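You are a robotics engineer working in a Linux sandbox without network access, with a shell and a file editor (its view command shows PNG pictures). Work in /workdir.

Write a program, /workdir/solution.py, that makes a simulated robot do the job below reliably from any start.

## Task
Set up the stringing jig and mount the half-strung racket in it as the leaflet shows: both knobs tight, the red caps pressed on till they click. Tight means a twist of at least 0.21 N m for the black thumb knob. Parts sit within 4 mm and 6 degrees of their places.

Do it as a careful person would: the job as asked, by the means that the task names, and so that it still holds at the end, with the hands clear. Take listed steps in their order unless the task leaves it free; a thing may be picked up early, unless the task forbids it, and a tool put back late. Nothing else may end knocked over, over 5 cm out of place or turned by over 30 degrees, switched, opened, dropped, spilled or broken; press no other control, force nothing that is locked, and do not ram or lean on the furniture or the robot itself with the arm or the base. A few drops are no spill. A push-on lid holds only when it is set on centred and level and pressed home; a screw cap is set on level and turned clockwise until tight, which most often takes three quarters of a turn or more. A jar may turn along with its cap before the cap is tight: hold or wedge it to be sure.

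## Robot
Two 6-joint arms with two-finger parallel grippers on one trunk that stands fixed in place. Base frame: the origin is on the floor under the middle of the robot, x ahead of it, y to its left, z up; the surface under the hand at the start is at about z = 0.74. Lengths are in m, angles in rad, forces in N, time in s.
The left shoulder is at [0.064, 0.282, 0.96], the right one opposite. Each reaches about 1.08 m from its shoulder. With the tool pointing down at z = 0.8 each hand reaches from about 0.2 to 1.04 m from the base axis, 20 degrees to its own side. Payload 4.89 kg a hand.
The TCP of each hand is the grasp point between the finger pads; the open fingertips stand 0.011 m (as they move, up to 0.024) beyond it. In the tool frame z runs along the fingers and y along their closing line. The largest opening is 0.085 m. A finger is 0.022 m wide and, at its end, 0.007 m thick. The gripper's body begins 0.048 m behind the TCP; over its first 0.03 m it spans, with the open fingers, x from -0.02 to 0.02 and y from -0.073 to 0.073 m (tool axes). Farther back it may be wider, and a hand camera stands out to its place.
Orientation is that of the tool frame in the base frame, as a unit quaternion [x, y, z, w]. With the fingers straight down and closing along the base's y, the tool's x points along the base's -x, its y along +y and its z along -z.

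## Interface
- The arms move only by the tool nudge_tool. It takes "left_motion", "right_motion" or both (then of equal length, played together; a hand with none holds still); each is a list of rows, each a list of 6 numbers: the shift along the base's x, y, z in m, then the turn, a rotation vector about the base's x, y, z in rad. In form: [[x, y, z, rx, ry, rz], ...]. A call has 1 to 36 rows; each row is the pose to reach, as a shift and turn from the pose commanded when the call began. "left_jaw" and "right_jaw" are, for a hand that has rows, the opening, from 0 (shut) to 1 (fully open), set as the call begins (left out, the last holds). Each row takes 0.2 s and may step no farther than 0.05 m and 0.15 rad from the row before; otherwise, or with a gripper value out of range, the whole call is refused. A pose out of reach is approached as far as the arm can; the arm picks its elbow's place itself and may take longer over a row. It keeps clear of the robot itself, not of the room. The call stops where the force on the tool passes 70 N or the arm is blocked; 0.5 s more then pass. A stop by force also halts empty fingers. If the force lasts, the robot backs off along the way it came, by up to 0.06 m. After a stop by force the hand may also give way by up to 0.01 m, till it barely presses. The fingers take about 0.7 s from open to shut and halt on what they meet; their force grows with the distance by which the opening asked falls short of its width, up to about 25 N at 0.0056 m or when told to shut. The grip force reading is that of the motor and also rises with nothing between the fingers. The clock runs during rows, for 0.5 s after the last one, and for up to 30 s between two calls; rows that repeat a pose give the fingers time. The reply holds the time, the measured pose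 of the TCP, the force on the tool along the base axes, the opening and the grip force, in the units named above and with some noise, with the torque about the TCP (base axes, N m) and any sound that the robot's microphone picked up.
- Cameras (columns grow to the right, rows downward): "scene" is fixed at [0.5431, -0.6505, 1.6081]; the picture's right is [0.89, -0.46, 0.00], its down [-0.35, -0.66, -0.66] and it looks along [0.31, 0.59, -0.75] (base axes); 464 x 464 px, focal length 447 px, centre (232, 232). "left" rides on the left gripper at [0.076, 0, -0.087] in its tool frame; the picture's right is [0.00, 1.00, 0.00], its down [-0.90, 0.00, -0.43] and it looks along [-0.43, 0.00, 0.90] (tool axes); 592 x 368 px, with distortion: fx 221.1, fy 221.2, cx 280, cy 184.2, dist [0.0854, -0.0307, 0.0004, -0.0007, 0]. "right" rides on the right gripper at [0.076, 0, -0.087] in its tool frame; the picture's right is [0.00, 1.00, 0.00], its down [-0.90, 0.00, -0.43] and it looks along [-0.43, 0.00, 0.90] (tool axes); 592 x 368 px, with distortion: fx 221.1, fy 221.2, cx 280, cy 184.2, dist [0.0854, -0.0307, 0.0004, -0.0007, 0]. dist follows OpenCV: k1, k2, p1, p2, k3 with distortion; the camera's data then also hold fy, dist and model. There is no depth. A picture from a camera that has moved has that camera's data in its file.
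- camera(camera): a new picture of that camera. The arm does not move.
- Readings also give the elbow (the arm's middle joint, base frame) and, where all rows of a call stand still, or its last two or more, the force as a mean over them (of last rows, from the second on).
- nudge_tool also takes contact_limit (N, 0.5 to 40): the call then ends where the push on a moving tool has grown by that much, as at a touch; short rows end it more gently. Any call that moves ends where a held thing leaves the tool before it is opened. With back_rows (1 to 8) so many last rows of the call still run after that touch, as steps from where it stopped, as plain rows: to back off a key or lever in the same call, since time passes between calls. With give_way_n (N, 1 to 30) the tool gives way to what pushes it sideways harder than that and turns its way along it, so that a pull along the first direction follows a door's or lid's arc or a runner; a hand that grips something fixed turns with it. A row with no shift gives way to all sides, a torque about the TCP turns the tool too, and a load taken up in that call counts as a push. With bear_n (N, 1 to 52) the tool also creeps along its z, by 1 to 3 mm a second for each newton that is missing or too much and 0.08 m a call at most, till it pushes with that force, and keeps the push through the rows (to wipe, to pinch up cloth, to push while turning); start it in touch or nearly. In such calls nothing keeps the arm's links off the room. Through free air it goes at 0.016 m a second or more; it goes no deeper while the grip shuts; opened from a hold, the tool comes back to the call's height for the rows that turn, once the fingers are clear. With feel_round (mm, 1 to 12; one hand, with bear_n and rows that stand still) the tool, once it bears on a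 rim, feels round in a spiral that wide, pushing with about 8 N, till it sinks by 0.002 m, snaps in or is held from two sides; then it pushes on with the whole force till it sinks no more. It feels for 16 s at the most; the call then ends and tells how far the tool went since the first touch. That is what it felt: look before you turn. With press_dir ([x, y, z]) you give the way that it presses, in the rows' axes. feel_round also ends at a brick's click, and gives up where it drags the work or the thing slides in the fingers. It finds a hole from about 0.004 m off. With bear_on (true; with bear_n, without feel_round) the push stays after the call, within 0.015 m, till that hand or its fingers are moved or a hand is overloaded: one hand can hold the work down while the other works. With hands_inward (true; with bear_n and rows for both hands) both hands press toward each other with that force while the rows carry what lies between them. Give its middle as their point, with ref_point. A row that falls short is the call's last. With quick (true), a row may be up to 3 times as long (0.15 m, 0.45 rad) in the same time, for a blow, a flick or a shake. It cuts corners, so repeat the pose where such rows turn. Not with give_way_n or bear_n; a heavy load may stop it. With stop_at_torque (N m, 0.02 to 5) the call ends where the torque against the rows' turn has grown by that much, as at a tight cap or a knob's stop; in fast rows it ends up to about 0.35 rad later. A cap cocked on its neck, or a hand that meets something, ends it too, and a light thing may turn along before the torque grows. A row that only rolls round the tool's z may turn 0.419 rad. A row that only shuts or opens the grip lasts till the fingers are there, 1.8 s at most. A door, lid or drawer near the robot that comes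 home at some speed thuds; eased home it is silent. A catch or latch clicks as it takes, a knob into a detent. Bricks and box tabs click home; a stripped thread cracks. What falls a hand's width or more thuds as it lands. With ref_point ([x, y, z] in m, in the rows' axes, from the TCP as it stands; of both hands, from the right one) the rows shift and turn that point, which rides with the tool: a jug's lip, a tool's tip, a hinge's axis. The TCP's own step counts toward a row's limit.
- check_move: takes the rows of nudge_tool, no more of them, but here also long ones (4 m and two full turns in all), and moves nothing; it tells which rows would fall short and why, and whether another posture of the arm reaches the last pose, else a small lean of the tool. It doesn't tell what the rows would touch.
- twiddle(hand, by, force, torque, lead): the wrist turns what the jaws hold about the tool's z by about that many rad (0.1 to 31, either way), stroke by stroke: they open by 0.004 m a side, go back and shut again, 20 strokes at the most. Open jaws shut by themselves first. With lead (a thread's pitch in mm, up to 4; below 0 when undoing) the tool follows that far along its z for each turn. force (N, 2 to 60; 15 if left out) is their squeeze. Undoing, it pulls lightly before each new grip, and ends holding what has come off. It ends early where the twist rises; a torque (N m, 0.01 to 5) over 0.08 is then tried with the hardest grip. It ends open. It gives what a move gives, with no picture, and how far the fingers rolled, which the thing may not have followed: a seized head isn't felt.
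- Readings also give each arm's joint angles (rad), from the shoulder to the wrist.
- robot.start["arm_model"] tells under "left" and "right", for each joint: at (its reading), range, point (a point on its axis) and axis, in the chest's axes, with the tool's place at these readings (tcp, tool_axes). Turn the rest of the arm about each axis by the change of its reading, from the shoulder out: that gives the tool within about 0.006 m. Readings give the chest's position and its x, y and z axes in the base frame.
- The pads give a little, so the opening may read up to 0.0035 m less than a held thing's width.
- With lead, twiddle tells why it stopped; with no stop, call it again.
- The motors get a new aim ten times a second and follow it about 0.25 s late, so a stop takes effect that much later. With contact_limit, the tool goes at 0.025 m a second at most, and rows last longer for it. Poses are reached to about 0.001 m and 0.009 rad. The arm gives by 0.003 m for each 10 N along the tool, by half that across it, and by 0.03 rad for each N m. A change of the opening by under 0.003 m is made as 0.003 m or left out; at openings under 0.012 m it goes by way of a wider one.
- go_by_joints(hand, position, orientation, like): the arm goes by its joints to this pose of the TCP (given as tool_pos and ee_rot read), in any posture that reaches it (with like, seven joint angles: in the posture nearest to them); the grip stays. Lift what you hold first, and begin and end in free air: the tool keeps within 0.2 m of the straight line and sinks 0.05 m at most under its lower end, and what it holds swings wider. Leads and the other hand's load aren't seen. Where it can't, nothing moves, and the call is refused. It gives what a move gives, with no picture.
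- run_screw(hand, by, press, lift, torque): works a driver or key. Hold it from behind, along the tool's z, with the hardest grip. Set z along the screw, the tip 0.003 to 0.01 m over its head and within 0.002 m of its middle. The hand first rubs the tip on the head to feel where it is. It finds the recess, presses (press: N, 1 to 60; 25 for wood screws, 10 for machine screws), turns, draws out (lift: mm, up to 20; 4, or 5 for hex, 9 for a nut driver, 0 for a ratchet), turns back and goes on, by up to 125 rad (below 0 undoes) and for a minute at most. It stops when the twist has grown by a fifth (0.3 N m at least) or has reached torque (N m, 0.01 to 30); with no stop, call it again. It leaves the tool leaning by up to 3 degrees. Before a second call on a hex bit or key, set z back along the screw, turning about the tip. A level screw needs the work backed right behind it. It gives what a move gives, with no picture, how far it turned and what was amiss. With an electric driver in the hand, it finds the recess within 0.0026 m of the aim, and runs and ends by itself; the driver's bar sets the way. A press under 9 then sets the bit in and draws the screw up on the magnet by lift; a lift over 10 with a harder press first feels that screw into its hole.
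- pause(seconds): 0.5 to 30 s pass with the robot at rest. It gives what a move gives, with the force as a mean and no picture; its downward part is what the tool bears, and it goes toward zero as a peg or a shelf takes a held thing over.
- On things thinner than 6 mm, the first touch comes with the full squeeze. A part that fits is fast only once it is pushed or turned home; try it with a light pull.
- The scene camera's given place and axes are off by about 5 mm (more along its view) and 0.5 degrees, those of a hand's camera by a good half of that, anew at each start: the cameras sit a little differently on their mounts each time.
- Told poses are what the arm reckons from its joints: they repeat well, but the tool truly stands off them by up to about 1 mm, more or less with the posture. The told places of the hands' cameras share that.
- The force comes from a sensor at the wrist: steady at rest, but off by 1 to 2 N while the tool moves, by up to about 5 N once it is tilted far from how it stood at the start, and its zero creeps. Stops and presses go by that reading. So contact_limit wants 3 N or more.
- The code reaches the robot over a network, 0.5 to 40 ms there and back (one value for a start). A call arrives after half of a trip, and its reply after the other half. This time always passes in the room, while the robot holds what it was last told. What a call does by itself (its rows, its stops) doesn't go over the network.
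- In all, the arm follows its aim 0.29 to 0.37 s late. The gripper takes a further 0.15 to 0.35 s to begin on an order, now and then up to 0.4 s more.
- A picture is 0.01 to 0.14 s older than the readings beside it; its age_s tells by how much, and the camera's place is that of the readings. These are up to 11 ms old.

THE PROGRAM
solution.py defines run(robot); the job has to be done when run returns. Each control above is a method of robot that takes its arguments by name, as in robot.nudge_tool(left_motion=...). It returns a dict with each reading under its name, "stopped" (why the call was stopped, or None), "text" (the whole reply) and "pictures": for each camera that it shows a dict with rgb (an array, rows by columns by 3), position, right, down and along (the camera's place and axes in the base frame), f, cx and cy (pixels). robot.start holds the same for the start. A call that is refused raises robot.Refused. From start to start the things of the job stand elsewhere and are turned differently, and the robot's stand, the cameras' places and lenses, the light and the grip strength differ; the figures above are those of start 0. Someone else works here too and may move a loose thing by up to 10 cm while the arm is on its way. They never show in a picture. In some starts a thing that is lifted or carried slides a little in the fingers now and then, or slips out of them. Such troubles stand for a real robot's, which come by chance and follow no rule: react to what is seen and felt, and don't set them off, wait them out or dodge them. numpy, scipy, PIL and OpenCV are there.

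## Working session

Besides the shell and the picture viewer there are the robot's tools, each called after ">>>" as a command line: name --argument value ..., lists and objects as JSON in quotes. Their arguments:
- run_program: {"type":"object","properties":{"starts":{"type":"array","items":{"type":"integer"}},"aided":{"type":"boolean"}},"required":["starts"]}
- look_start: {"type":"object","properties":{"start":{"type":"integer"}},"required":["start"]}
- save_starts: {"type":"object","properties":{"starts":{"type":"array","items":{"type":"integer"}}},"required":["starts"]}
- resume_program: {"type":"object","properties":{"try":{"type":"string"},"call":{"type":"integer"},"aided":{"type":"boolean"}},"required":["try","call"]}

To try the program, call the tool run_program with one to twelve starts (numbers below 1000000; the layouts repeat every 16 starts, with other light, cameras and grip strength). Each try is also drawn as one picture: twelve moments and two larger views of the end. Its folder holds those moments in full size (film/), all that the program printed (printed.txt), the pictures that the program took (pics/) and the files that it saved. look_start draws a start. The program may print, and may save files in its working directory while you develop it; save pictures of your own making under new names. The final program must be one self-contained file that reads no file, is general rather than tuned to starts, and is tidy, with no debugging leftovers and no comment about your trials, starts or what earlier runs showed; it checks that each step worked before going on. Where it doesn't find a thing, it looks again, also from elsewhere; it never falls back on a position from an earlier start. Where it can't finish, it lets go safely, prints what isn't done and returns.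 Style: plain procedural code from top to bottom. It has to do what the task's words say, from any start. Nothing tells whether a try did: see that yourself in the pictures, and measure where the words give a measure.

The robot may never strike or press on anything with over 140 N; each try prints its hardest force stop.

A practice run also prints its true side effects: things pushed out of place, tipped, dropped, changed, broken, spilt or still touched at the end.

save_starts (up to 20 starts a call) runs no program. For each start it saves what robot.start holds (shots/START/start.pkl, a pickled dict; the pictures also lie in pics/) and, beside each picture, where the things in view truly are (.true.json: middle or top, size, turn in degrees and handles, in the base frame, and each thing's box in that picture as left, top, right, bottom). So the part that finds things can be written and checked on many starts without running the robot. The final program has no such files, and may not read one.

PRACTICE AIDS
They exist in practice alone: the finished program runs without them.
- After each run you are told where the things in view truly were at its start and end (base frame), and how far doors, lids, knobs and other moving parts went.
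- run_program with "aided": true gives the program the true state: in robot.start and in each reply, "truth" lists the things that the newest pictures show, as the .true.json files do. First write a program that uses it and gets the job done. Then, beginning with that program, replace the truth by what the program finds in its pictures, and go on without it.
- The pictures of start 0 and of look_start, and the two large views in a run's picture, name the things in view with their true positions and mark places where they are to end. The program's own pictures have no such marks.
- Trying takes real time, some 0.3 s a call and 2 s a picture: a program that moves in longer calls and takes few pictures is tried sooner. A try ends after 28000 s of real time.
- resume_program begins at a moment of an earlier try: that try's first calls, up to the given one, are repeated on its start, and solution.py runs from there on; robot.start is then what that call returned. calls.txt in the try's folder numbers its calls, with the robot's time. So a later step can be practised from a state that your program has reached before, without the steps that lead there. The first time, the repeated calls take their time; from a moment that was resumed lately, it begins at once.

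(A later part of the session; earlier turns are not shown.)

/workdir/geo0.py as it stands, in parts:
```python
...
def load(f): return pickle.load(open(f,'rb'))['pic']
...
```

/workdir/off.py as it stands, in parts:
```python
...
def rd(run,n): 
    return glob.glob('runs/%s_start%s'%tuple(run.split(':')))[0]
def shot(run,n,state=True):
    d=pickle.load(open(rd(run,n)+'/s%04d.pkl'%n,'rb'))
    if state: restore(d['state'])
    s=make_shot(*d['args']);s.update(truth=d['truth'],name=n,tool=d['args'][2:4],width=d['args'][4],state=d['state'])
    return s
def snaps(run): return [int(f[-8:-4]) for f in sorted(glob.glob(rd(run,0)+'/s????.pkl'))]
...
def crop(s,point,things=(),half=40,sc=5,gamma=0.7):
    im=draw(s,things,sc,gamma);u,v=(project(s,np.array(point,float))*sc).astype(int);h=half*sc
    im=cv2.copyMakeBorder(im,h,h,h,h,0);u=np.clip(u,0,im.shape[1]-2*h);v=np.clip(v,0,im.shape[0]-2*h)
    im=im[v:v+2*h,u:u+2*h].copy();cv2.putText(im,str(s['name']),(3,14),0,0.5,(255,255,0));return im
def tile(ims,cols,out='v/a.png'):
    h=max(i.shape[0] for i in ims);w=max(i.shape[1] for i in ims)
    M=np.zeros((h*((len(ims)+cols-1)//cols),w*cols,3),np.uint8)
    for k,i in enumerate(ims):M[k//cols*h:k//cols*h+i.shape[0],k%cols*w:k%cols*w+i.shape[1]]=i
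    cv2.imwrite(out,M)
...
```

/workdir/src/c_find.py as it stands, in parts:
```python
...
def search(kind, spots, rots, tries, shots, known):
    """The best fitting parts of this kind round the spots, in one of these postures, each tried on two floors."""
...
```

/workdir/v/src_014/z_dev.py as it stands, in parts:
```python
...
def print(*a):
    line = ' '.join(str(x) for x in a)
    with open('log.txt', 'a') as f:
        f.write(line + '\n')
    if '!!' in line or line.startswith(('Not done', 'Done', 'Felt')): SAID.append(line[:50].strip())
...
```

>>> run_program --starts '[65,66,67,72,75,77]' --aided true

```text
start 65: the program ran to its end; ended at 2328 s after 873 calls; force stops 0; side effects: jig disc1 on the floor; picture: runs/016_start65/film.png
truly, at the start (base frame, m): stringing jig base middle [0.858, -0.011, 0.793], turned -90.0 degrees; silver end post middle [0.768, -0.215, 0.78], turned -90.0 degrees; white clamp disc middle [0.979, 0.547, 0.754], turned 57.0 degrees; silver end post middle [0.863, -0.362, 0.772], turned 157.0 degrees; white clamp disc middle [0.958, 0.453, 0.754], turned -90.0 degrees; blue side post middle [0.708, -0.206, 0.787], turned -90.0 degrees; blue side post middle [0.708, -0.262, 0.787], turned -90.0 degrees; blue side post middle [0.708, -0.318, 0.787], turned -90.0 degrees; blue side post middle [0.708, -0.374, 0.787], turned -90.0 degrees; brass string clamp middle [0.633, -0.224, 0.777], turned 70.0 degrees; brass string clamp middle [0.651, -0.3, 0.777], turned -90.0 degrees; green shaft rest middle [0.765, -0.351, 0.776], turned -177.0 degrees; purple string spool middle [0.996, 0.356, 0.759], turned 2.0 degrees; yellow setting awl middle [0.955, 0.305, 0.801], turned -90.0 degrees; half-strung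 racket middle [0.685, 0.19, 0.751], turned -7.0 degrees; black thumb knob middle [0.934, 0.372, 0.76], turned -18.0 degrees
truly, at the end (base frame, m): stringing jig base middle [0.858, -0.011, 0.793], turned -90.0 degrees; silver end post middle [0.858, -0.075, 0.788], turned 27.0 degrees; white clamp disc middle [0.858, -0.075, 0.827], turned -94.0 degrees; silver end post middle [0.858, 0.146, 0.788], turned -164.0 degrees; blue side post middle [0.951, 0.111, 0.795], turned -72.0 degrees; blue side post middle [0.766, 0.111, 0.795], turned -119.0 degrees; blue side post middle [0.767, -0.035, 0.795], turned 171.0 degrees; blue side post middle [0.949, -0.035, 0.795], turned -89.0 degrees; brass string clamp middle [0.836, 0.071, 0.785], turned 90.0 degrees; brass string clamp middle [0.901, 0.039, 0.77], turned 32.0 degrees; green shaft rest middle [0.858, -0.249, 0.784], turned -168.0 degrees; purple string spool middle [0.796, 0.208, 0.769], turned -122.0 degrees; yellow setting awl middle [0.92, 0.207, 0.809], turned -100.0 degrees; half-strung racket middle [0.858, -0.171, 0.816], turned 0.0 degrees; black thumb knob middle [0.858, 0.147, 0.845], turned 6.0 degrees; black thumb knob middle [0.858, -0.075, 0.845], turned 1.0 degrees
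 !! HUNT clamp; !! HUNT clamp; !! STEP FAILED ('clamp', 0.022, -0.035, 0.016); !! DROP disc seat; !! HUNT disc; !! NOT PLACED disc no truth near; !! HUNT disc; !! HUNT disc; !! STEP FAILED ('disc', 0.0, 0.111, 0.081); !! DROP cap way; !! HUNT cap disc; !! NOT PLACED cap; !! NOT PICKED spool; !! DROP spool seat; !! HUNT spool disc; !! NOT PLACED spool err [ 0.8 -0.6 -0.2] tilt 0.0; !! HUNT spool disc; !! HUNT spool disc; !! STEP FAILED ('spool', -0.062, 0.172, 0.016); Not done: clamp, disc, spool 5058s

start 66: the program ran to its end; ended at 1644 s after 628 calls; force stops 0; side effects: none; picture: runs/016_start66/film.png
truly, at the start (base frame, m): stringing jig base middle [0.858, -0.011, 0.793], turned -90.0 degrees; silver end post middle [0.768, -0.215, 0.78], turned -90.0 degrees; white clamp disc middle [0.958, 0.529, 0.754], turned -90.0 degrees; silver end post middle [0.861, -0.314, 0.772], turned 59.0 degrees; white clamp disc middle [0.958, 0.453, 0.754], turned -90.0 degrees; blue side post middle [0.708, -0.206, 0.787], turned -90.0 degrees; blue side post middle [0.708, -0.262, 0.787], turned -90.0 degrees; blue side post middle [0.708, -0.318, 0.787], turned -90.0 degrees; blue side post middle [0.711, -0.364, 0.787], turned 101.0 degrees; brass string clamp middle [0.651, -0.22, 0.777], turned -90.0 degrees; brass string clamp middle [0.651, -0.3, 0.777], turned -90.0 degrees; green shaft rest middle [0.768, -0.365, 0.776], turned -90.0 degrees; purple string spool middle [0.891, 0.315, 0.761], turned 96.0 degrees; yellow setting awl middle [0.955, 0.305, 0.801], turned -90.0 degrees; half-strung racket middle [0.685, 0.19, 0.751], turned -7.0 degrees; black thumb knob middle [0.955, 0.377, 0.76], turned 180.0 degrees
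truly, at the end (base frame, m): stringing jig base middle [0.858, -0.011, 0.793], turned -90.0 degrees; silver end post middle [0.858, 0.147, 0.788], turned -56.0 degrees; white clamp disc middle [0.857, -0.076, 0.827], turned 101.0 degrees; silver end post middle [0.858, -0.075, 0.788], turned 69.0 degrees; white clamp disc middle [0.858, 0.147, 0.827], turned 85.0 degrees; blue side post middle [0.95, 0.11, 0.795], turned -9.0 degrees; blue side post middle [0.948, -0.035, 0.795], turned -6.0 degrees; blue side post middle [0.765, 0.111, 0.795], turned -9.0 degrees; blue side post middle [0.767, -0.035, 0.796], turned 130.0 degrees; brass string clamp middle [0.836, 0.07, 0.785], turned -90.0 degrees; brass string clamp middle [0.88, 0.001, 0.785], turned -90.0 degrees; green shaft rest middle [0.858, -0.249, 0.784], turned -79.0 degrees; purple string spool middle [0.795, 0.208, 0.769], turned 66.0 degrees; yellow setting awl middle [0.919, 0.208, 0.809], turned -85.0 degrees; half-strung racket middle [0.858, -0.17, 0.816], turned 0.0 degrees; black thumb knob middle [0.858, 0.147, 0.845], turned 100.0 degrees
e post; !! NOT PLACED side post err [-1.7  0.5  0.3] tilt; !! DROP clamp way; !! HUNT clamp; !! NOT PLACED clamp no truth near; !! DROP disc way; !! HUNT disc; !! NOT PLACED disc no truth near; !! DROP disc way; !! HUNT disc; !! NOT PLACED disc no truth near; !! DROP knob way; !! HUNT knob; !! NOT PLACED knob no truth near; !! DROP cap seat; !! HUNT cap; !! NOT PLACED cap; !! HUNT; !! NOT PLACED cap; !! DROP awl way; !! HUNT awl; !! NOT PLACED awl no truth near; Done: every part is in its place. 3750s

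start 67: the program ran to its end; ended at 3403 s after 1148 calls; force stops 0; side effects: none; picture: runs/016_start67/film.png
truly, at the start (base frame, m): stringing jig base middle [0.858, -0.011, 0.793], turned -90.0 degrees; silver end post middle [0.768, -0.215, 0.78], turned -90.0 degrees; white clamp disc middle [0.958, 0.529, 0.754], turned -90.0 degrees; silver end post middle [0.846, -0.349, 0.772], turned -42.0 degrees; white clamp disc middle [0.93, 0.434, 0.754], turned 29.0 degrees; blue side post middle [0.712, -0.185, 0.787], turned 174.0 degrees; blue side post middle [0.708, -0.262, 0.787], turned -90.0 degrees; blue side post middle [0.631, -0.274, 0.787], turned 157.0 degrees; blue side post middle [0.708, -0.34, 0.787], turned -89.0 degrees; brass string clamp middle [0.651, -0.22, 0.777], turned -90.0 degrees; brass string clamp middle [0.612, -0.337, 0.774], turned -177.0 degrees; green shaft rest middle [0.781, -0.354, 0.776], turned 17.0 degrees; purple string spool middle [0.873, 0.305, 0.761], turned -90.0 degrees; yellow setting awl middle [0.955, 0.305, 0.801], turned -90.0 degrees; half-strung racket middle [0.685, 0.19, 0.751], turned -7.0 degrees; black thumb knob middle [0.986, 0.368, 0.76], turned -122.0 degrees
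truly, at the end (base frame, m): stringing jig base middle [0.858, -0.011, 0.793], turned -90.0 degrees; silver end post middle [0.858, 0.147, 0.788], turned 33.0 degrees; white clamp disc middle [0.858, -0.076, 0.827], turned 107.0 degrees; silver end post middle [0.858, -0.075, 0.788], turned -33.0 degrees; white clamp disc middle [0.858, 0.147, 0.827], turned -97.0 degrees; blue side post middle [0.95, 0.111, 0.795], turned -176.0 degrees; blue side post middle [0.765, 0.111, 0.795], turned -23.0 degrees; blue side post middle [0.767, -0.035, 0.795], turned 120.0 degrees; blue side post middle [0.949, -0.035, 0.795], turned -49.0 degrees; brass string clamp middle [0.836, 0.071, 0.785], turned -90.0 degrees; brass string clamp middle [0.88, 0.0, 0.785], turned -90.0 degrees; green shaft rest middle [0.858, -0.25, 0.784], turned 27.0 degrees; purple string spool middle [0.796, 0.207, 0.769], turned -25.0 degrees; yellow setting awl middle [0.967, 0.258, 0.747], turned -84.0 degrees; half-strung racket middle [0.858, -0.172, 0.816], turned 0.0 degrees; black thumb knob middle [0.858, 0.147, 0.845], turned -177.0 degrees
'awl', 0.062, 0.172, 0.02); left to go 16.5 !! NOT SUNK spool; left to go 15.1 !! NOT SUNK spool; left to go 14.1 !! NOT SUNK spool; !! NOT PLACED spool no truth near; left to go 16.4 !! NOT SUNK spool; left to go 14.8 !! NOT SUNK spool; left to go 14.4 !! NOT SUNK spool; !! NOT PLACED spool no truth near; left to go 15.5 !! NOT SUNK spool; left to go 15.9 !! NOT SUNK spool; left to go 14.3 !! NOT SUNK spool; !! NOT PLACED spool no truth near; !! HUNT cap; !! NOT PICKED spool; Not done: cap, awl 10088s

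start 72: the program ran to its end; ended at 2964 s after 1011 calls; force stops 0; side effects: none; picture: runs/016_start72/film.png
truly, at the start (base frame, m): stringing jig base middle [0.858, -0.011, 0.793], turned -90.0 degrees; silver end post middle [0.768, -0.215, 0.78], turned -90.0 degrees; white clamp disc middle [0.97, 0.536, 0.754], turned -87.0 degrees; silver end post middle [0.845, -0.331, 0.772], turned 33.0 degrees; white clamp disc middle [0.974, 0.46, 0.754], turned -87.0 degrees; blue side post middle [0.708, -0.206, 0.787], turned -90.0 degrees; blue side post middle [0.708, -0.262, 0.787], turned -90.0 degrees; blue side post middle [0.708, -0.318, 0.787], turned -90.0 degrees; blue side post middle [0.708, -0.374, 0.787], turned -90.0 degrees; brass string clamp middle [0.614, -0.208, 0.774], turned 170.0 degrees; brass string clamp middle [0.651, -0.3, 0.777], turned -90.0 degrees; green shaft rest middle [0.785, -0.362, 0.776], turned -84.0 degrees; purple string spool middle [0.895, 0.308, 0.761], turned -87.0 degrees; yellow setting awl middle [0.977, 0.312, 0.801], turned -87.0 degrees; half-strung racket middle [0.685, 0.19, 0.751], turned -7.0 degrees; black thumb knob middle [0.997, 0.396, 0.76], turned -70.0 degrees
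truly, at the end (base frame, m): stringing jig base middle [0.858, -0.011, 0.793], turned -90.0 degrees; silver end post middle [0.858, 0.147, 0.788], turned -55.0 degrees; white clamp disc middle [0.858, 0.147, 0.827], turned -76.0 degrees; silver end post middle [0.858, -0.075, 0.788], turned 46.0 degrees; white clamp disc middle [0.858, -0.075, 0.827], turned 163.0 degrees; blue side post middle [0.95, 0.111, 0.795], turned -49.0 degrees; blue side post middle [0.766, 0.11, 0.795], turned -74.0 degrees; blue side post middle [0.767, -0.035, 0.795], turned -95.0 degrees; blue side post middle [0.949, -0.035, 0.795], turned -90.0 degrees; brass string clamp middle [0.91, -0.001, 0.769], turned -90.0 degrees; brass string clamp middle [0.836, 0.071, 0.785], turned -90.0 degrees; green shaft rest middle [0.858, -0.25, 0.784], turned -74.0 degrees; purple string spool middle [0.796, 0.208, 0.769], turned 124.0 degrees; yellow setting awl middle [0.921, 0.208, 0.809], turned -97.0 degrees; half-strung racket middle [0.859, -0.172, 0.816], turned 0.0 degrees; black thumb knob middle [0.858, 0.147, 0.845], turned -82.0 degrees
14.5 !! NOT SUNK cap; left to go 14.4 !! NOT SUNK cap; left to go 14.2 !! NOT SUNK cap; !! NOT PLACED cap; left to go 13.3 !! NOT SUNK cap; left to go 14.4 !! NOT SUNK cap; left to go 14.1 !! NOT SUNK cap; !! NOT PLACED cap; !! NOT PICKED cap; left to go 14.6 !! NOT SUNK cap; left to go 14.3 !! NOT SUNK cap; left to go 15.6 !! NOT SUNK cap; !! NOT PLACED cap; !! STEP FAILED ('cap', -0.0921, -0.0713, 0.081); !! DROP spool way; !! HUNT spool; !! NOT PLACED spool no truth near; Not done: clamp, cap 9211s

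start 75: the program ran to its end; ended at 276 s after 95 calls; force stops 0; side effects: none; picture: runs/016_start75/film.png
truly, at the start (base frame, m): stringing jig base middle [0.858, -0.011, 0.793], turned -90.0 degrees; silver end post middle [0.768, -0.215, 0.78], turned -90.0 degrees; white clamp disc middle [0.992, 0.55, 0.753], turned 163.0 degrees; silver end post middle [0.849, -0.309, 0.772], turned 2.0 degrees; white clamp disc middle [0.969, 0.435, 0.754], turned 152.0 degrees; blue side post middle [0.717, -0.192, 0.787], turned -102.0 degrees; blue side post middle [0.708, -0.262, 0.787], turned -90.0 degrees; blue side post middle [0.708, -0.318, 0.787], turned -90.0 degrees; blue side post middle [0.708, -0.374, 0.787], turned -90.0 degrees; brass string clamp middle [0.612, -0.201, 0.774], turned 25.0 degrees; brass string clamp middle [0.651, -0.3, 0.777], turned -90.0 degrees; green shaft rest middle [0.768, -0.365, 0.776], turned -90.0 degrees; purple string spool middle [0.89, 0.294, 0.761], turned 27.0 degrees; yellow setting awl middle [0.955, 0.305, 0.801], turned -90.0 degrees; half-strung racket middle [0.685, 0.19, 0.751], turned -7.0 degrees; black thumb knob middle [0.955, 0.377, 0.76], turned 180.0 degrees
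truly, at the end (base frame, m): stringing jig base middle [0.858, -0.011, 0.793], turned -90.0 degrees; silver end post middle [0.906, 0.105, 0.776], turned -77.0 degrees; white clamp disc middle [0.992, 0.55, 0.753], turned 163.0 degrees; silver end post middle [0.858, 0.146, 0.788], turned 63.0 degrees; white clamp disc middle [0.969, 0.435, 0.754], turned 152.0 degrees; blue side post middle [0.717, -0.192, 0.787], turned -102.0 degrees; blue side post middle [0.708, -0.262, 0.787], turned -90.0 degrees; blue side post middle [0.708, -0.318, 0.787], turned -90.0 degrees; blue side post middle [0.708, -0.374, 0.787], turned -90.0 degrees; brass string clamp middle [0.612, -0.201, 0.774], turned 25.0 degrees; brass string clamp middle [0.651, -0.3, 0.777], turned -90.0 degrees; green shaft rest middle [0.768, -0.365, 0.776], turned -90.0 degrees; purple string spool middle [0.89, 0.294, 0.761], turned 27.0 degrees; yellow setting awl middle [0.955, 0.305, 0.801], turned -90.0 degrees; half-strung racket middle [0.685, 0.19, 0.751], turned -7.0 degrees; black thumb knob middle [0.955, 0.377, 0.76], turned 180.0 degrees
!! DROP end post way; !! HUNT end post; !! NOT PLACED end post no truth near; !! HUNT end post; !! HUNT end post; !! STEP FAILED ('end post', 0.0, -0.111, 0.016); Not done: end post, side post, side post, side pos 694s

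start 77: the program ran to its end; ended at 3603 s after 1321 calls; force stops 0; side effects: none; picture: runs/016_start77/film.png
truly, at the start (base frame, m): stringing jig base middle [0.858, 0.089, 0.793], turned -90.0 degrees; silver end post middle [0.826, -0.28, 0.777], turned 162.0 degrees; white clamp disc middle [1.0, 0.651, 0.751], turned -179.0 degrees; silver end post middle [0.877, -0.204, 0.772], turned 94.0 degrees; white clamp disc middle [0.958, 0.553, 0.754], turned -90.0 degrees; blue side post middle [0.721, -0.091, 0.787], turned 132.0 degrees; blue side post middle [0.718, -0.165, 0.787], turned -90.0 degrees; blue side post middle [0.718, -0.221, 0.787], turned -90.0 degrees; blue side post middle [0.694, -0.266, 0.787], turned 116.0 degrees; brass string clamp middle [0.661, -0.122, 0.777], turned -90.0 degrees; brass string clamp middle [0.668, -0.195, 0.777], turned -116.0 degrees; green shaft rest middle [0.821, -0.217, 0.768], turned -172.0 degrees; purple string spool middle [0.873, 0.405, 0.761], turned -90.0 degrees; yellow setting awl middle [0.955, 0.405, 0.801], turned -90.0 degrees; half-strung racket middle [0.685, 0.29, 0.751], turned -7.0 degrees; black thumb knob middle [0.985, 0.497, 0.76], turned 170.0 degrees
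truly, at the end (base frame, m): stringing jig base middle [0.858, 0.089, 0.793], turned -90.0 degrees; silver end post middle [0.858, 0.246, 0.788], turned 177.0 degrees; white clamp disc middle [0.858, 0.025, 0.827], turned 150.0 degrees; silver end post middle [0.858, 0.025, 0.788], turned 104.0 degrees; white clamp disc middle [0.885, 0.058, 0.823], turned 101.0 degrees; blue side post middle [0.951, 0.21, 0.795], turned 101.0 degrees; blue side post middle [1.003, 0.082, 0.754], turned 179.0 degrees; blue side post middle [0.766, 0.211, 0.795], turned -60.0 degrees; blue side post middle [0.949, 0.065, 0.795], turned -163.0 degrees; brass string clamp middle [0.837, 0.171, 0.785], turned -90.0 degrees; brass string clamp middle [0.88, 0.101, 0.785], turned -90.0 degrees; green shaft rest middle [0.858, -0.15, 0.784], turned -171.0 degrees; purple string spool middle [0.797, 0.308, 0.769], turned 57.0 degrees; yellow setting awl middle [0.951, 0.369, 0.747], turned -90.0 degrees; half-strung racket middle [0.862, -0.071, 0.816], turned 1.0 degrees; black thumb knob middle [0.858, 0.025, 0.845], turned 131.0 degrees
NK cap; left to go 18.7 !! NOT SUNK cap; !! NOT PLACED cap; !! STEP FAILED ('cap', 0.0921, 0.075, 0.081); !! DROP cap way; !! HUNT cap; !! NOT PLACED cap; !! DROP awl way; !! HUNT cap awl; !! NOT PLACED awl no truth near; !! HUNT cap awl; !! HUNT cap awl; !! STEP FAILED ('awl', 0.062, 0.172, 0.02); !! DROP spool seat; !! HUNT cap spool; !! NOT PLACED spool err [ -8.1 -15.5 -11.2] tilt; !! HUNT cap; Not done: side post, disc, knob, cap, cap, awl; Felt to be in place, but not confirmed by sight: c 9543s
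```

```bash
cd /workdir && for s in 65 66 67 72 75 77; do echo "== $s"; grep -E "^PICK|!!|after hunt" runs/016_start$s/log.txt | sed -e 's/  */ /g' | awk '/^PICK/{p=$0;next}{if(p!=""&&/DROP|NOT SUNK|NOT PICKED/){print "   " substr(p,1,110);p=""} print substr($0,1,110)}' | grep -v "NOT SUNK" | grep -v "HUNT.*None" | uniq | head -70; done > v/d1.txt; head -c 14000 v/d1.txt
```

```text
== 65
   PICK end post at [ 0.7672 -0.2156 0.7808] lean 0 by left tilt 15 cost 0.5 to ('end post', 0.0, 0.111, 0.016)
!! DROP end post way [ 0.7911 -0.1198 0.8059] height 33
!! HUNT end post [ 0.7913 -0.119 0.8367]
 after hunt {}
 !! NOT PLACED end post no truth near
   PICK side post at [ 0.7073 -0.2064 0.7876] lean 0 by left tilt 15 cost 0.5 to ('side post', 0.0921, 0.075, 0.0
!! DROP side post way [ 0.7875 -0.0488 0.8317] height 52
!! HUNT side post [ 0.7867 -0.0483 0.8461]
 after hunt {}
 !! NOT PLACED side post no truth near
 after hunt {}
 !! NOT PLACED side post no truth near
   PICK clamp at [ 0.632 -0.2245 0.777 ] lean 0 by left tilt 0 cost 0.1 to ('clamp', -0.022, 0.035, 0.016)
!! DROP clamp seat [0.8356 0.0703 0.7987] height 30
!! HUNT clamp [0.8356 0.0703 0.8279]
 after hunt {}
 !! NOT PLACED clamp err [-0.1 -0.1 -0. ] tilt 0.0/0
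   PICK clamp at [ 0.6502 -0.3 0.777 ] lean 0 by right tilt 8 cost 0.4 to ('clamp', 0.022, -0.035, 0.016)
!! DROP clamp way [ 0.8683 -0.0153 0.8739] height 105
!! HUNT clamp [ 0.8677 -0.0153 0.9028]
 after hunt {}
 !! NOT PLACED clamp no truth near
!! HUNT clamp [0.9003 0.0388 0.7687]
 after hunt {}
!! HUNT clamp [0.9008 0.0384 0.769 ]
 after hunt {}
!! STEP FAILED ('clamp', 0.022, -0.035, 0.016)
   PICK disc at [0.9579 0.4523 0.754 ] lean 0 by left tilt 22 cost 1.1 to ('disc', 0.0, -0.111, 0.081)
!! DROP disc seat [ 0.8591 -0.0759 0.8583] height 112
!! HUNT disc [ 0.8591 -0.0716 0.878 ]
 after hunt {'disc': 1}
 !! NOT PLACED disc no truth near
 after hunt {'disc': 1}
!! STEP FAILED ('disc', 0.0, 0.111, 0.081)
   PICK cap at [0.8577 0.3972 0.7568] lean 0 by left tilt 15 cost 0.6 to ('cap', 0.0921, 0.075, 0.081)
!! DROP cap way [0.9294 0.1755 0.8444] height 95
!! HUNT cap disc [0.9277 0.1758 0.8675]
 after hunt {'disc': 1}
 !! NOT PLACED cap 
   PICK spool at [0.9986 0.3552 0.7547] lean 11 by left tilt 22 cost 0.7 to ('spool', -0.062, 0.172, 0.016)
 !! NOT PICKED spool score 0.78 err [ 0.5 -0.7 -0.8] tilt 16.1/16
   PICK spool at [0.9965 0.3553 0.7582] lean 16 by left tilt -30 cost 1.5 to ('spool', -0.062, 0.172, 0.016)
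!! DROP spool seat [0.7966 0.2074 0.809 ] height 56
!! HUNT spool disc [0.7994 0.2149 0.8261]
 after hunt {'spool': 1, 'disc': 1}
 !! NOT PLACED spool err [ 0.8 -0.6 -0.2] tilt 0.0/0
 after hunt {'spool': 1, 'disc': 1}
!! STEP FAILED ('spool', -0.062, 0.172, 0.016)
== 66
   PICK side post at [ 0.7069 -0.2616 0.7876] lean 0 by right tilt 22 cost 0.9 to ('side post', 0.0921, -0.0713, 
!! DROP side post seat [ 0.9496 -0.0352 0.8233] height 44
!! HUNT side post [ 0.9465 -0.039 0.8379]
 after hunt {}
 !! NOT PLACED side post err [1.4 0. 0.3] tilt 0.0/0
   PICK side post at [ 0.711 -0.3635 0.7877] lean 0 by right tilt 0 cost 0.1 to ('side post', -0.0921, -0.0713, 0
!! DROP side post seat [ 0.7656 -0.0341 0.8235] height 44
!! HUNT side post [ 0.7665 -0.0353 0.8364]
 after hunt {}
 !! NOT PLACED side post err [-1.7 0.5 0.3] tilt 0.0/0
   PICK clamp at [ 0.6505 -0.3 0.777 ] lean 0 by right tilt 8 cost 0.3 to ('clamp', 0.022, -0.035, 0.016)
!! DROP clamp way [ 0.8214 -0.0819 0.8815] height 112
!! HUNT clamp [ 0.8204 -0.0817 0.9112]
 after hunt {}
 !! NOT PLACED clamp no truth near
   PICK disc at [0.9575 0.4513 0.754 ] lean 0 by left tilt 22 cost 1.1 to ('disc', 0.0, -0.111, 0.081)
!! DROP disc way [0.876 0.16 0.8675] height 117
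!! HUNT disc [0.8771 0.1601 0.8886]
 after hunt {}
 !! NOT PLACED disc no truth near
   PICK disc at [0.847 0.1856 0.762 ] lean 0 by left tilt 8 cost 1.4 to ('disc', 0.0, 0.111, 0.081)
!! DROP disc way [0.8471 0.2604 0.7977] height 51
!! HUNT disc [0.8473 0.2604 0.818 ]
 after hunt {}
 !! NOT PLACED disc no truth near
   PICK knob at [0.8745 0.3752 0.7596] lean 0 by left tilt 0 cost 1.8 to [0.714 0.144 0.7393]
!! DROP knob way [0.7901 0.3289 0.7684] height 17
!! HUNT knob [0.7904 0.3287 0.789 ]
 after hunt {}
 !! NOT PLACED knob no truth near
   PICK cap at [ 0.618 -0.3942 0.7545] lean 19 by right tilt 15 cost 1.0 to ('cap', 0.0921, -0.0713, 0.081)
!! DROP cap seat [ 0.9486 -0.0358 0.8517] height 103
!! HUNT cap [ 0.948 -0.0363 0.8744]
 after hunt {}
 !! NOT PLACED cap 
 after hunt {}
 !! NOT PLACED cap 
   PICK awl at [0.954 0.3034 0.801 ] lean 0 by left tilt 8 cost 0.2 to ('awl', 0.062, 0.172, 0.02)
!! DROP awl way [0.9469 0.2862 0.8645] height 75
!! HUNT awl [0.9459 0.2862 0.9003]
 after hunt {}
 !! NOT PLACED awl no truth near
== 67
   PICK end post at [ 0.7693 -0.215 0.7808] lean 0 by left tilt 15 cost 0.5 to ('end post', 0.0, 0.111, 0.016)
!! DROP end post way [0.848 0.1093 0.8951] height 122
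!! HUNT end post [0.8471 0.1096 0.9262]
 after hunt {}
 !! NOT PLACED end post err [10.6 33.4 -3.5] tilt 0.0/13
   PICK side post at [ 0.706 -0.2618 0.7876] lean 0 by right tilt 22 cost 0.7 to ('side post', 0.0921, -0.0713, 0
!! DROP side post way [ 0.8933 -0.1553 0.8122] height 32
!! HUNT side post [ 0.8895 -0.157 0.8274]
 after hunt {}
 !! NOT PLACED side post no truth near
   PICK side post at [ 0.8934 -0.1538 0.7796] lean 0 by right tilt 8 cost 0.2 to ('side post', -0.0921, 0.075, 0.
!! DROP side post seat [0.7655 0.111 0.8232] height 44
!! HUNT side post [0.7653 0.1104 0.8369]
 after hunt {}
 !! NOT PLACED side post err [ 0.1 -0.3 0.3] tilt 0.0/0
   PICK side post at [ 0.6308 -0.2739 0.7876] lean 0 by right tilt 0 cost 0.2 to ('side post', -0.0921, -0.0713, 
!! DROP side post seat [ 0.7653 -0.0358 0.8234] height 44
!! HUNT side post [ 0.7662 -0.0361 0.8371]
 after hunt {}
 !! NOT PLACED side post err [-2.1 -0.3 0.3] tilt 0.0/0
   PICK disc at [0.9299 0.4344 0.754 ] lean 0 by left tilt 22 cost 1.1 to ('disc', 0.0, -0.111, 0.081)
!! DROP disc way [0.8929 0.2622 0.8142] height 66
!! HUNT disc [0.8914 0.2625 0.8353]
 after hunt {}
 !! NOT PLACED disc no truth near
   PICK knob at [0.875 0.3772 0.7596] lean 0 by left tilt 0 cost 1.7 to [0.714 0.138 0.7393]
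!! DROP knob way [0.7549 0.2383 0.7863] height 35
!! HUNT knob [0.755 0.2384 0.8069]
 after hunt {}
 !! NOT PLACED knob no truth near
   PICK cap at [ 0.6287 -0.41 0.7542] lean 19 by right tilt 22 cost 0.9 to ('cap', 0.0921, -0.0713, 0.081)
!! DROP cap seat [ 0.9482 -0.0359 0.8515] height 103
!! HUNT cap [ 0.9435 -0.038 0.8742]
 after hunt {}
 !! NOT PLACED cap 
   PICK cap at [0.9974 0.467 0.7531] lean 20 by left tilt 30 cost 1.3 to ('cap', -0.0921, -0.0713, 0.081)
!! DROP cap way [0.7998 0.1483 0.8618] height 112
!! HUNT cap [0.7946 0.1469 0.886 ]
 after hunt {}
 !! NOT PLACED cap 
   PICK cap at [0.7723 0.1788 0.7648] lean 0 by left tilt 8 cost 0.5 to ('cap', -0.0921, -0.0713, 0.081)
 !! NOT PLACED cap 
   PICK cap at [0.7736 0.1788 0.7648] lean 0 by left tilt 8 cost 2.0 to ('cap', -0.0921, -0.0713, 0.081)
 !! NOT PLACED cap 
   PICK cap at [0.7759 0.1807 0.7648] lean 0 by left tilt 0 cost 2.3 to ('cap', -0.0921, -0.0713, 0.081)
 !! NOT PLACED cap 
   PICK cap at [0.7758 0.1793 0.7648] lean 0 by right tilt 38 cost 2.4 to ('cap', -0.0921, -0.0713, 0.081)
 !! NOT PLACED cap 
   PICK cap at [0.7751 0.1787 0.7648] lean 0 by left tilt 30 cost 1.5 to ('cap', -0.0921, -0.0713, 0.081)
 !! NOT PLACED cap 
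   PICK cap at [0.7773 0.1797 0.7648] lean 0 by left tilt -30 cost 2.3 to ('cap', -0.0921, -0.0713, 0.081)
 !! NOT PLACED cap 
   PICK cap at [0.7768 0.1788 0.7648] lean 0 by left tilt -8 cost 2.6 to ('cap', -0.0921, -0.0713, 0.081)
 !! NOT PICKED cap score 0.74 
   PICK cap at [0.7761 0.1795 0.7648] lean 0 by left tilt -15 cost 3.2 to ('cap', -0.0921, -0.0713, 0.081)
 !! NOT PICKED cap score 0.74 
   PICK cap at [0.7764 0.1789 0.7648] lean 0 by left tilt 8 cost 3.5 to ('cap', -0.0921, -0.0713, 0.081)
 !! NOT PLACED cap 
   PICK cap at [0.7774 0.1802 0.7648] lean 0 by left tilt 30 cost 3.6 to ('cap', -0.0921, -0.0713, 0.081)
 !! NOT PLACED cap 
   PICK cap at [0.7784 0.1799 0.7648] lean 0 by left tilt -30 cost 3.2 to ('cap', -0.0921, -0.0713, 0.081)
 !! NOT PLACED cap 
   PICK cap at [0.7771 0.1791 0.7648] lean 0 by left tilt -45 cost 3.5 to ('cap', -0.0921, -0.0713, 0.081)
 !! NOT PLACED cap 
!! STEP FAILED ('cap', -0.0921, -0.0713, 0.081)
   PICK awl at [0.9545 0.3058 0.801 ] lean 0 by left tilt 8 cost 0.2 to ('awl', 0.062, 0.172, 0.02)
!! DROP awl way [0.9297 0.2354 0.8719] height 83
!! HUNT awl [0.9287 0.2355 0.9083]
 after hunt {}
 !! NOT PLACED awl no truth near
== 72
   PICK end post at [ 0.8455 -0.3299 0.7728] lean 0 by right tilt 8 cost 0.1 to ('end post', 0.0, -0.111, 0.016)
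!! DROP end post seat [ 0.8574 -0.0746 0.8852] height 112
!! HUNT end post [ 0.8568 -0.0756 0.9148]
 after hunt {}
 !! NOT PLACED end post err [-0.6 0.7 0.5] tilt 0.0/0
   PICK side post at [ 0.7075 -0.2611 0.7877] lean 0 by right tilt 8 cost 0.3 to ('side post', -0.0921, 0.075, 0.
!! DROP side post way [ 0.764 -0.1469 0.8041] height 24
!! HUNT side post [ 0.7632 -0.1479 0.8176]
 after hunt {}
 !! NOT PLACED side post no truth near
!! HUNT shaft rest [ 0.785 -0.361 0.7762]
 after hunt {}
   PICK shaft rest at [ 0.7848 -0.3615 0.7762] lean 0 by right tilt 0 cost 0.0 to ('shaft rest', 0.0, -0.285, 0.0
 !! NOT PICKED shaft rest score 0.66 no truth near
   PICK shaft rest at [ 0.7425 -0.3084 0.7761] lean 0 by right tilt 0 cost 0.0 to ('shaft rest', 0.0, -0.285, 0.0
!! DROP shaft rest way [ 0.8422 -0.2561 0.8207] height 53
!! HUNT shaft rest [ 0.8418 -0.2562 0.8595]
 after hunt {}
 !! NOT PLACED shaft rest err [16.9 9.7 -0.2] tilt 0.0/0
   PICK clamp at [ 0.6132 -0.2085 0.7747] lean 18 by right tilt 15 cost 0.8 to ('clamp', 0.022, -0.035, 0.016)
!! DROP clamp way [ 0.872 -0.0051 0.8394] height 70
!! HUNT clamp [ 0.8722 -0.0064 0.8696]
 after hunt {}
 !! NOT PLACED clamp err [-34.5 3.7 15. ] tilt 0.0/108
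!! HUNT clamp [ 0.9141 -0.0008 0.7726]
 after hunt {}
!! HUNT clamp [ 0.913 -0.0011 0.7705]
 after hunt {}
!! STEP FAILED ('clamp', 0.022, -0.035, 0.016)
   PICK cap at [ 0.6513 -0.378 0.7569] lean 0 by right tilt 22 cost 0.8 to ('cap', 0.0921, -0.0713, 0.081)
!! DROP cap way [ 0.8359 -0.2108 0.8449] height 96
!! HUNT cap [ 0.832 -0.2114 0.8697]
 after hunt {}
 !! NOT PLACED cap 
   PICK cap at [ 0.7636 -0.217 0.7628] lean 90 by left tilt 30 cost 1.7 to ('cap', -0.0921, -0.0713, 0.081)
!! DROP cap way [ 0.7606 -0.1338 0.7763] height 21
!! HUNT cap [ 0.7488 -0.1406 0.7969]
 after hunt {}
 !! NOT PLACED cap 
   PICK cap at [ 0.7624 -0.1358 0.7489] lean 0 by right tilt 8 cost 0.3 to ('cap', -0.0921, -0.0713, 0.081)
 !! NOT PLACED cap 
   PICK cap at [ 0.762 -0.1378 0.7489] lean 0 by right tilt 8 cost 0.3 to ('cap', -0.0921, -0.0713, 0.081)
 !! NOT PLACED cap 
   PICK cap at [ 0.7621 -0.1382 0.7489] lean 0 by right tilt 8 cost 0.5 to ('cap', -0.0921, -0.0713, 0.081)
 !! NOT PLACED cap 
   PICK cap at [ 0.7634 -0.1368 0.7489] lean 0 by right tilt 0 cost 0.5 to ('cap', -0.0921, -0.0713, 0.081)
 !! NOT PLACED cap 
   PICK cap at [ 0.7626 -0.1363 0.7489] lean 0 by right tilt -8 cost 0.5 to ('cap', -0.0921, -0.0713, 0.081)
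 !! NOT PLACED cap 
   PICK cap at [ 0.7617 -0.1381 0.7489] lean 0 by right tilt -8 cost 0.7 to ('cap', -0.0921, -0.0713, 0.081)
 !! NOT PLACED cap 
   PICK cap at [ 0.7634 -0.1381 0.7489] lean 0 by right tilt -15 cost 0.9 to ('cap', -0.0921, -0.0713, 0.081)
 !! NOT PLACED cap 
   PICK cap at [ 0.7632 -0.1367 0.7489] lean 0 by right tilt 30 cost 1.0 to ('cap', -0.0921, -0.0713, 0.081)
 !! NOT PLACED cap 
   PICK cap at [ 0.7626 -0.14 0.7489] lean 0 by right tilt -22 cost 1.1 to ('cap', -0.0921, -0.0713, 0.081)
 !! NOT PLACED cap 
   PICK cap at [ 0.7649 -0.1394 0.7489] lean 0 by right tilt 15 cost 0.7 to ('cap', -0.0921, -0.0713, 0.081)
 !! NOT PLACED cap 
   PICK cap at [ 0.7651 -0.1387 0.7489] lean 0 by right tilt 30 cost 1.1 to ('cap', -0.0921, -0.0713, 0.081)
 !! NOT PLACED cap 
   PICK cap at [ 0.7655 -0.1414 0.7489] lean 0 by right tilt -22 cost 1.1 to ('cap', -0.0921, -0.0713, 0.081)
 !! NOT PICKED cap score 0.68 
   PICK cap at [ 0.7658 -0.1407 0.7489] lean 0 by right tilt -30 cost 1.5 to ('cap', -0.0921, -0.0713, 0.081)
 !! NOT PLACED cap 
!! STEP FAILED ('cap', -0.0921, -0.0713, 0.081)
   PICK spool at [0.8936 0.3074 0.7611] lean 0 by left tilt 8 cost 0.1 to ('spool', -0.062, 0.172, 0.016)
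!! DROP spool way [0.8404 0.2551 0.8005] height 47
!! HUNT spool [0.8401 0.2552 0.819 ]
 after hunt {}
== 75
   PICK end post at [ 0.7663 -0.2155 0.7808] lean 0 by left tilt 15 cost 0.5 to ('end post', 0.0, 0.111, 0.016)
!! DROP end post way [0.8482 0.1084 0.8958] height 123
!! HUNT end post [0.8473 0.1085 0.9262]
 after hunt {}
 !! NOT PLACED end post no truth near
!! HUNT end post [0.9053 0.104 0.7758]
 after hunt {}
!! HUNT end post [0.9052 0.1039 0.7758]
 after hunt {}
!! STEP FAILED ('end post', 0.0, -0.111, 0.016)
== 77
   PICK side post at [ 0.7175 -0.1641 0.7876] lean 0 by left tilt 22 cost 0.7 to ('side post', 0.0921, -0.0713, 0
!! DROP side post seat [0.9511 0.0648 0.823 ] height 43
!! HUNT side post [0.9463 0.0661 0.8376]
 after hunt {'side post': 1}
 !! NOT PLACED side post err [-16.1 4.4 -11.7] tilt 0.0/28
 after hunt {}
!! HUNT side post [1.0019 0.0827 0.7537]
 after hunt {}
!! STEP FAILED ('side post', -0.0921, -0.0713, 0.016)
   PICK clamp at [ 0.6606 -0.1221 0.777 ] lean 0 by left tilt 8 cost 0.1 to ('clamp', -0.022, 0.035, 0.016)
!! DROP clamp way [0.8076 0.0852 0.802 ] height 33
!! HUNT clamp [0.8064 0.0853 0.8307]
 after hunt {}
 !! NOT PLACED clamp no truth near
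   PICK clamp at [ 0.6684 -0.1952 0.777 ] lean 0 by left tilt 8 cost 0.1 to ('clamp', 0.022, -0.035, 0.016)
!! DROP clamp seat [0.8801 0.101 0.7994] height 30
!! HUNT clamp [0.8799 0.1008 0.8284]
 after hunt {}
 !! NOT PLACED clamp err [ 0.3 0.1 -0. ] tilt 0.0/0
   PICK racket at [0.6855 0.2896 0.751 ] lean 91 by right tilt 100 cost 0.5 to ('racket', 0, 0, 0.076)
!! DROP racket seat [ 0.8577 -0.0729 0.8532] height 99
!! HUNT racket [ 0.8569 -0.1099 0.8727]
 after hunt {}
 !! NOT PLACED racket err [ 1.7 4.6 -0. ] tilt 90.0/0
   PICK disc at [0.9591 0.5532 0.754 ] lean 0 by left tilt 22 cost 1.0 to ('disc', 0.0, -0.111, 0.081)
!! DROP disc seat [0.8601 0.0259 0.8591] height 113
!! HUNT disc [0.8596 0.03 0.8807]
 after hunt {}
 !! NOT PLACED disc err [-24.6 -32.5 3.7]
```

```bash
cd /workdir && cat > t23.py <<'E'
from off import *
import re
ims=[]
for r,kind,key in [('016:67','cap','DROP cap way'),('016:72','cap','DROP cap way'),('016:72','cap',r'DROP cap way.*0\.7606'),('016:65','cap','DROP cap way')]:
    L=open(rd(r,0)+'/log.txt').read();m=re.search(key,L);L=L[m.start():]
    p=np.array([float(x) for x in re.search(r'PICK cap at \[(.*?)\]',L).group(1).split()])
    ns=[int(n) for n in re.findall(r'#(\d+) snap',L)[:6]]
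    print(r,ns,p)
    for n in ns:
        s=shot(r,n);ims.append(crop(s,p,[],half=36,sc=3))
tile(ims,6)
E
python t23.py
```

```text
016:67 [548, 550, 552, 554, 557, 559] [0.7723 0.1788 0.7648]
016:72 [446, 448, 450, 452, 455, 457] [0.9126 0.4945 0.7568]
016:72 [509, 511, 513, 515, 517, 519] [ 0.7624 -0.1358  0.7489]
016:65 [566, 568, 570, 572, 574, 576] [0.899  0.4902 0.7568]
```

View /workdir/v/a.png

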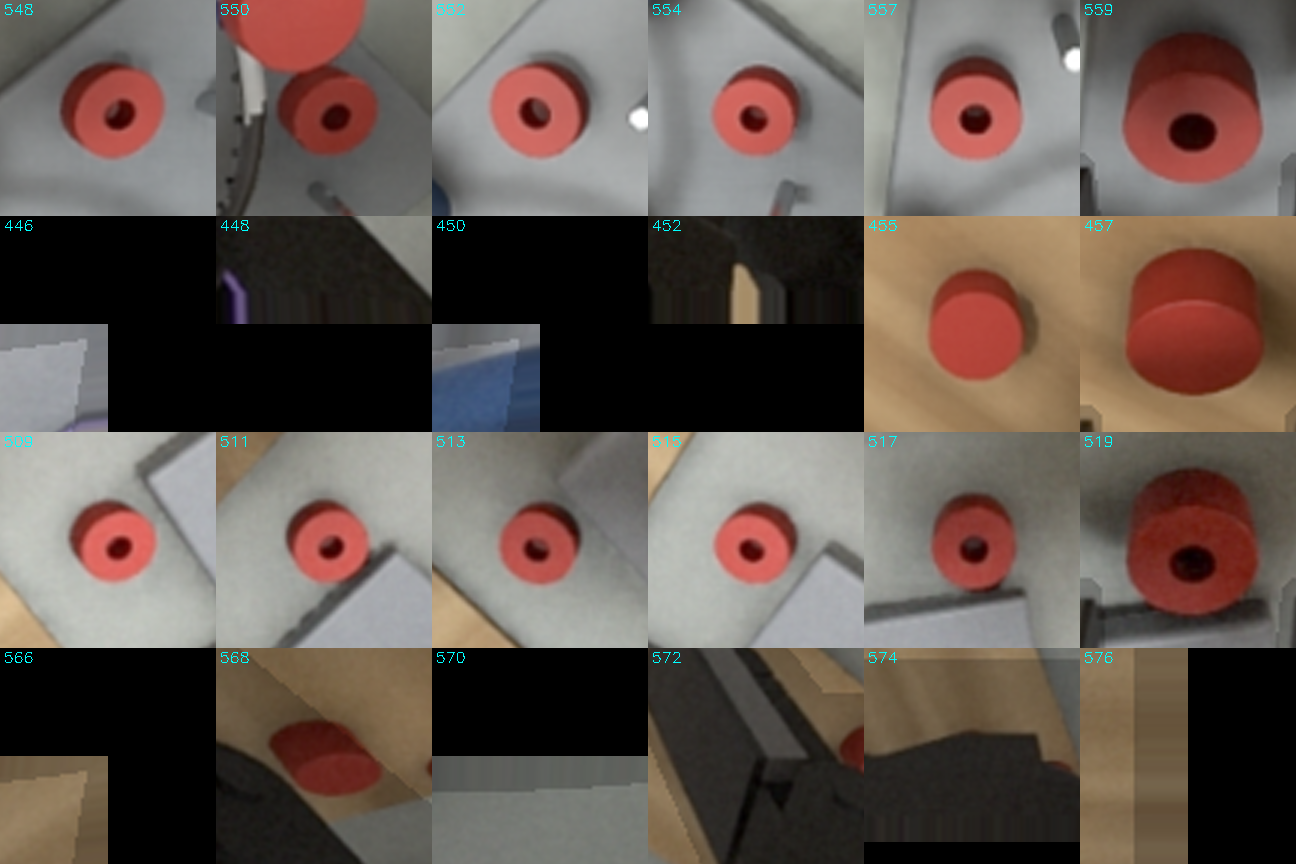

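```bash
cd /workdir && tail -c +13900 v/d1.txt | cut -c1-120 | head -60; python - <<'E'
from off import *
for r in ['016:65','016:66','016:67','016:72','016:75','016:77','012:38']:
    seen={}
    for n in snaps(r):
        d=pickle.load(open(rd(r,0)+'/s%04d.pkl'%n,'rb'))
        for x in d['truth'] or []:
            if x.get('tilt',0)>25 and not x['name'].startswith('half'):
                seen.setdefault((x['name'],tuple(np.round(x['centre'],2)),round(x['tilt'],-1)),[]).append(n)
    for k,v in seen.items():
        if len(v)>2: print(r,k[0],np.array(k[1]),k[2],v[:6])
E
```

```text
height 113
!! HUNT disc [0.8596 0.03 0.8807]
 after hunt {}
 !! NOT PLACED disc err [-24.6 -32.5 3.7] tilt 0.0/180
!! HUNT disc [0.8843 0.0587 0.822 ]
 after hunt {}
!! HUNT disc [0.8845 0.0584 0.822 ]
 after hunt {}
!! STEP FAILED ('disc', 0.0, 0.111, 0.081)
   PICK knob at [0.8909 0.4804 0.7597] lean 0 by left tilt 0 cost 0.3 to ('knob', 0.0, -0.111, 0.0925)
!! DROP knob way [0.8974 0.1777 0.8453] height 94
!! HUNT knob [0.8969 0.1778 0.8658]
 after hunt {}
 !! NOT PLACED knob no truth near
!! HUNT knob [0.9321 0.179 0.7677]
 after hunt {}
!! HUNT knob [0.9321 0.1789 0.7677]
 after hunt {}
!! STEP FAILED ('knob', 0.0, 0.111, 0.0925)
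   PICK cap at [ 0.6387 -0.2609 0.7568] lean 0 by left tilt 8 cost 0.5 to ('cap', 0.0921, 0.075, 0.081)
!! DROP cap seat [0.9498 0.2108 0.8515] height 103
!! HUNT cap [0.9491 0.2107 0.8744]
 after hunt {'cap': 1}
 !! NOT PLACED cap 
   PICK cap at [0.8767 0.5442 0.7568] lean 0 by left tilt 8 cost 0.5 to ('cap', 0.0921, 0.075, 0.081)
 !! NOT PLACED cap 
   PICK cap at [0.8997 0.5909 0.7568] lean 0 by left tilt 15 cost 0.5 to ('cap', 0.0921, 0.075, 0.081)
 !! NOT PLACED cap 
   PICK cap at [0.8765 0.5439 0.7568] lean 0 by left tilt 8 cost 0.6 to ('cap', 0.0921, 0.075, 0.081)
 !! NOT PLACED cap 
   PICK cap at [0.8999 0.5917 0.7568] lean 0 by left tilt 8 cost 0.6 to ('cap', 0.0921, 0.075, 0.081)
 !! NOT PLACED cap 
   PICK cap at [0.8763 0.5446 0.7568] lean 0 by left tilt 8 cost 0.6 to ('cap', 0.0921, 0.075, 0.081)
 !! NOT PLACED cap 
   PICK cap at [0.899 0.5925 0.7568] lean 0 by left tilt 8 cost 0.6 to ('cap', 0.0921, 0.075, 0.081)
 !! NOT PLACED cap 
   PICK cap at [0.8761 0.5448 0.7568] lean 0 by left tilt 8 cost 0.8 to ('cap', 0.0921, 0.075, 0.081)
 !! NOT PLACED cap 
   PICK cap at [0.877 0.5448 0.7568] lean 0 by left tilt 8 cost 0.8 to ('cap', 0.0921, 0.075, 0.081)
 !! NOT PLACED cap 
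   PICK cap at [0.8776 0.5448 0.7568] lean 0 by left tilt 8 cost 0.9 to ('cap', 0.0921, 0.075, 0.081)
 !! NOT PLACED cap 
   PICK cap at [0.8593 0.6386 0.7568] lean 0 by left tilt 22 cost 0.9 to ('cap', 0.0921, 0.075, 0.081)
 !! NOT PLACED cap 
   PICK cap at [0.8622 0.6382 0.7568] lean 0 by left tilt 22 cost 0.9 to ('cap', 0.0921, 0.075, 0.081)
016:65 silver end post [ 0.79 -0.17  0.76] 80 [54, 56, 58, 60, 62, 64]
016:65 blue side post [0.72 0.03 0.76] 80 [191, 193, 195, 197, 199, 202]
016:65 brass string clamp [0.9  0.04 0.77] 100 [275, 277, 279, 281, 284, 286]
016:65 white clamp disc [ 0.95 -2.98  0.02] 90 [345, 347, 349, 351, 354, 356]
016:66 yellow setting awl [0.98 0.27 0.75] 90 [558, 560, 562, 564, 566, 568]
016:66 yellow setting awl [0.74 0.4  0.75] 90 [580, 582, 584]
016:67 yellow setting awl [0.97 0.26 0.75] 90 [973, 975, 977, 979, 981, 983]
016:72 brass string clamp [ 0.91 -0.    0.77] 110 [253, 255, 257, 259, 261, 263]
016:72 brass string clamp [ 0.91 -0.    0.77] 100 [903, 906, 908, 910, 915, 917]
016:75 silver end post [0.91 0.1  0.78] 90 [52, 54, 56, 58, 61, 63]
016:77 blue side post [0.97 0.06 0.81] 30 [114, 116, 118, 120, 122, 124]
016:77 blue side post [1.   0.08 0.75] 90 [167, 169, 175, 177, 179, 184]
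016:77 white clamp disc [0.88 0.06 0.82] 180 [404, 406, 408, 410, 412, 414]
016:77 yellow setting awl [0.95 0.37 0.75] 90 [1079, 1081, 1083, 1085, 1087, 1089]
016:77 purple string spool [0.81 0.32 0.78] 90 [1232, 1234, 1236, 1238, 1240, 1242]
016:77 purple string spool [0.8  0.31 0.77] 180 [1255, 1257, 1259, 1261, 1263, 1265]
012:38 green shaft rest [ 0.82 -0.38  0.75] 80 [1, 2, 5, 7, 9, 11]
012:38 yellow setting awl [0.67 0.27 0.75] 90 [287, 289, 291, 293, 299, 301]
012:38 black thumb knob [0.66 0.17 0.75] 40 [357, 359, 361, 363, 366, 368]
```

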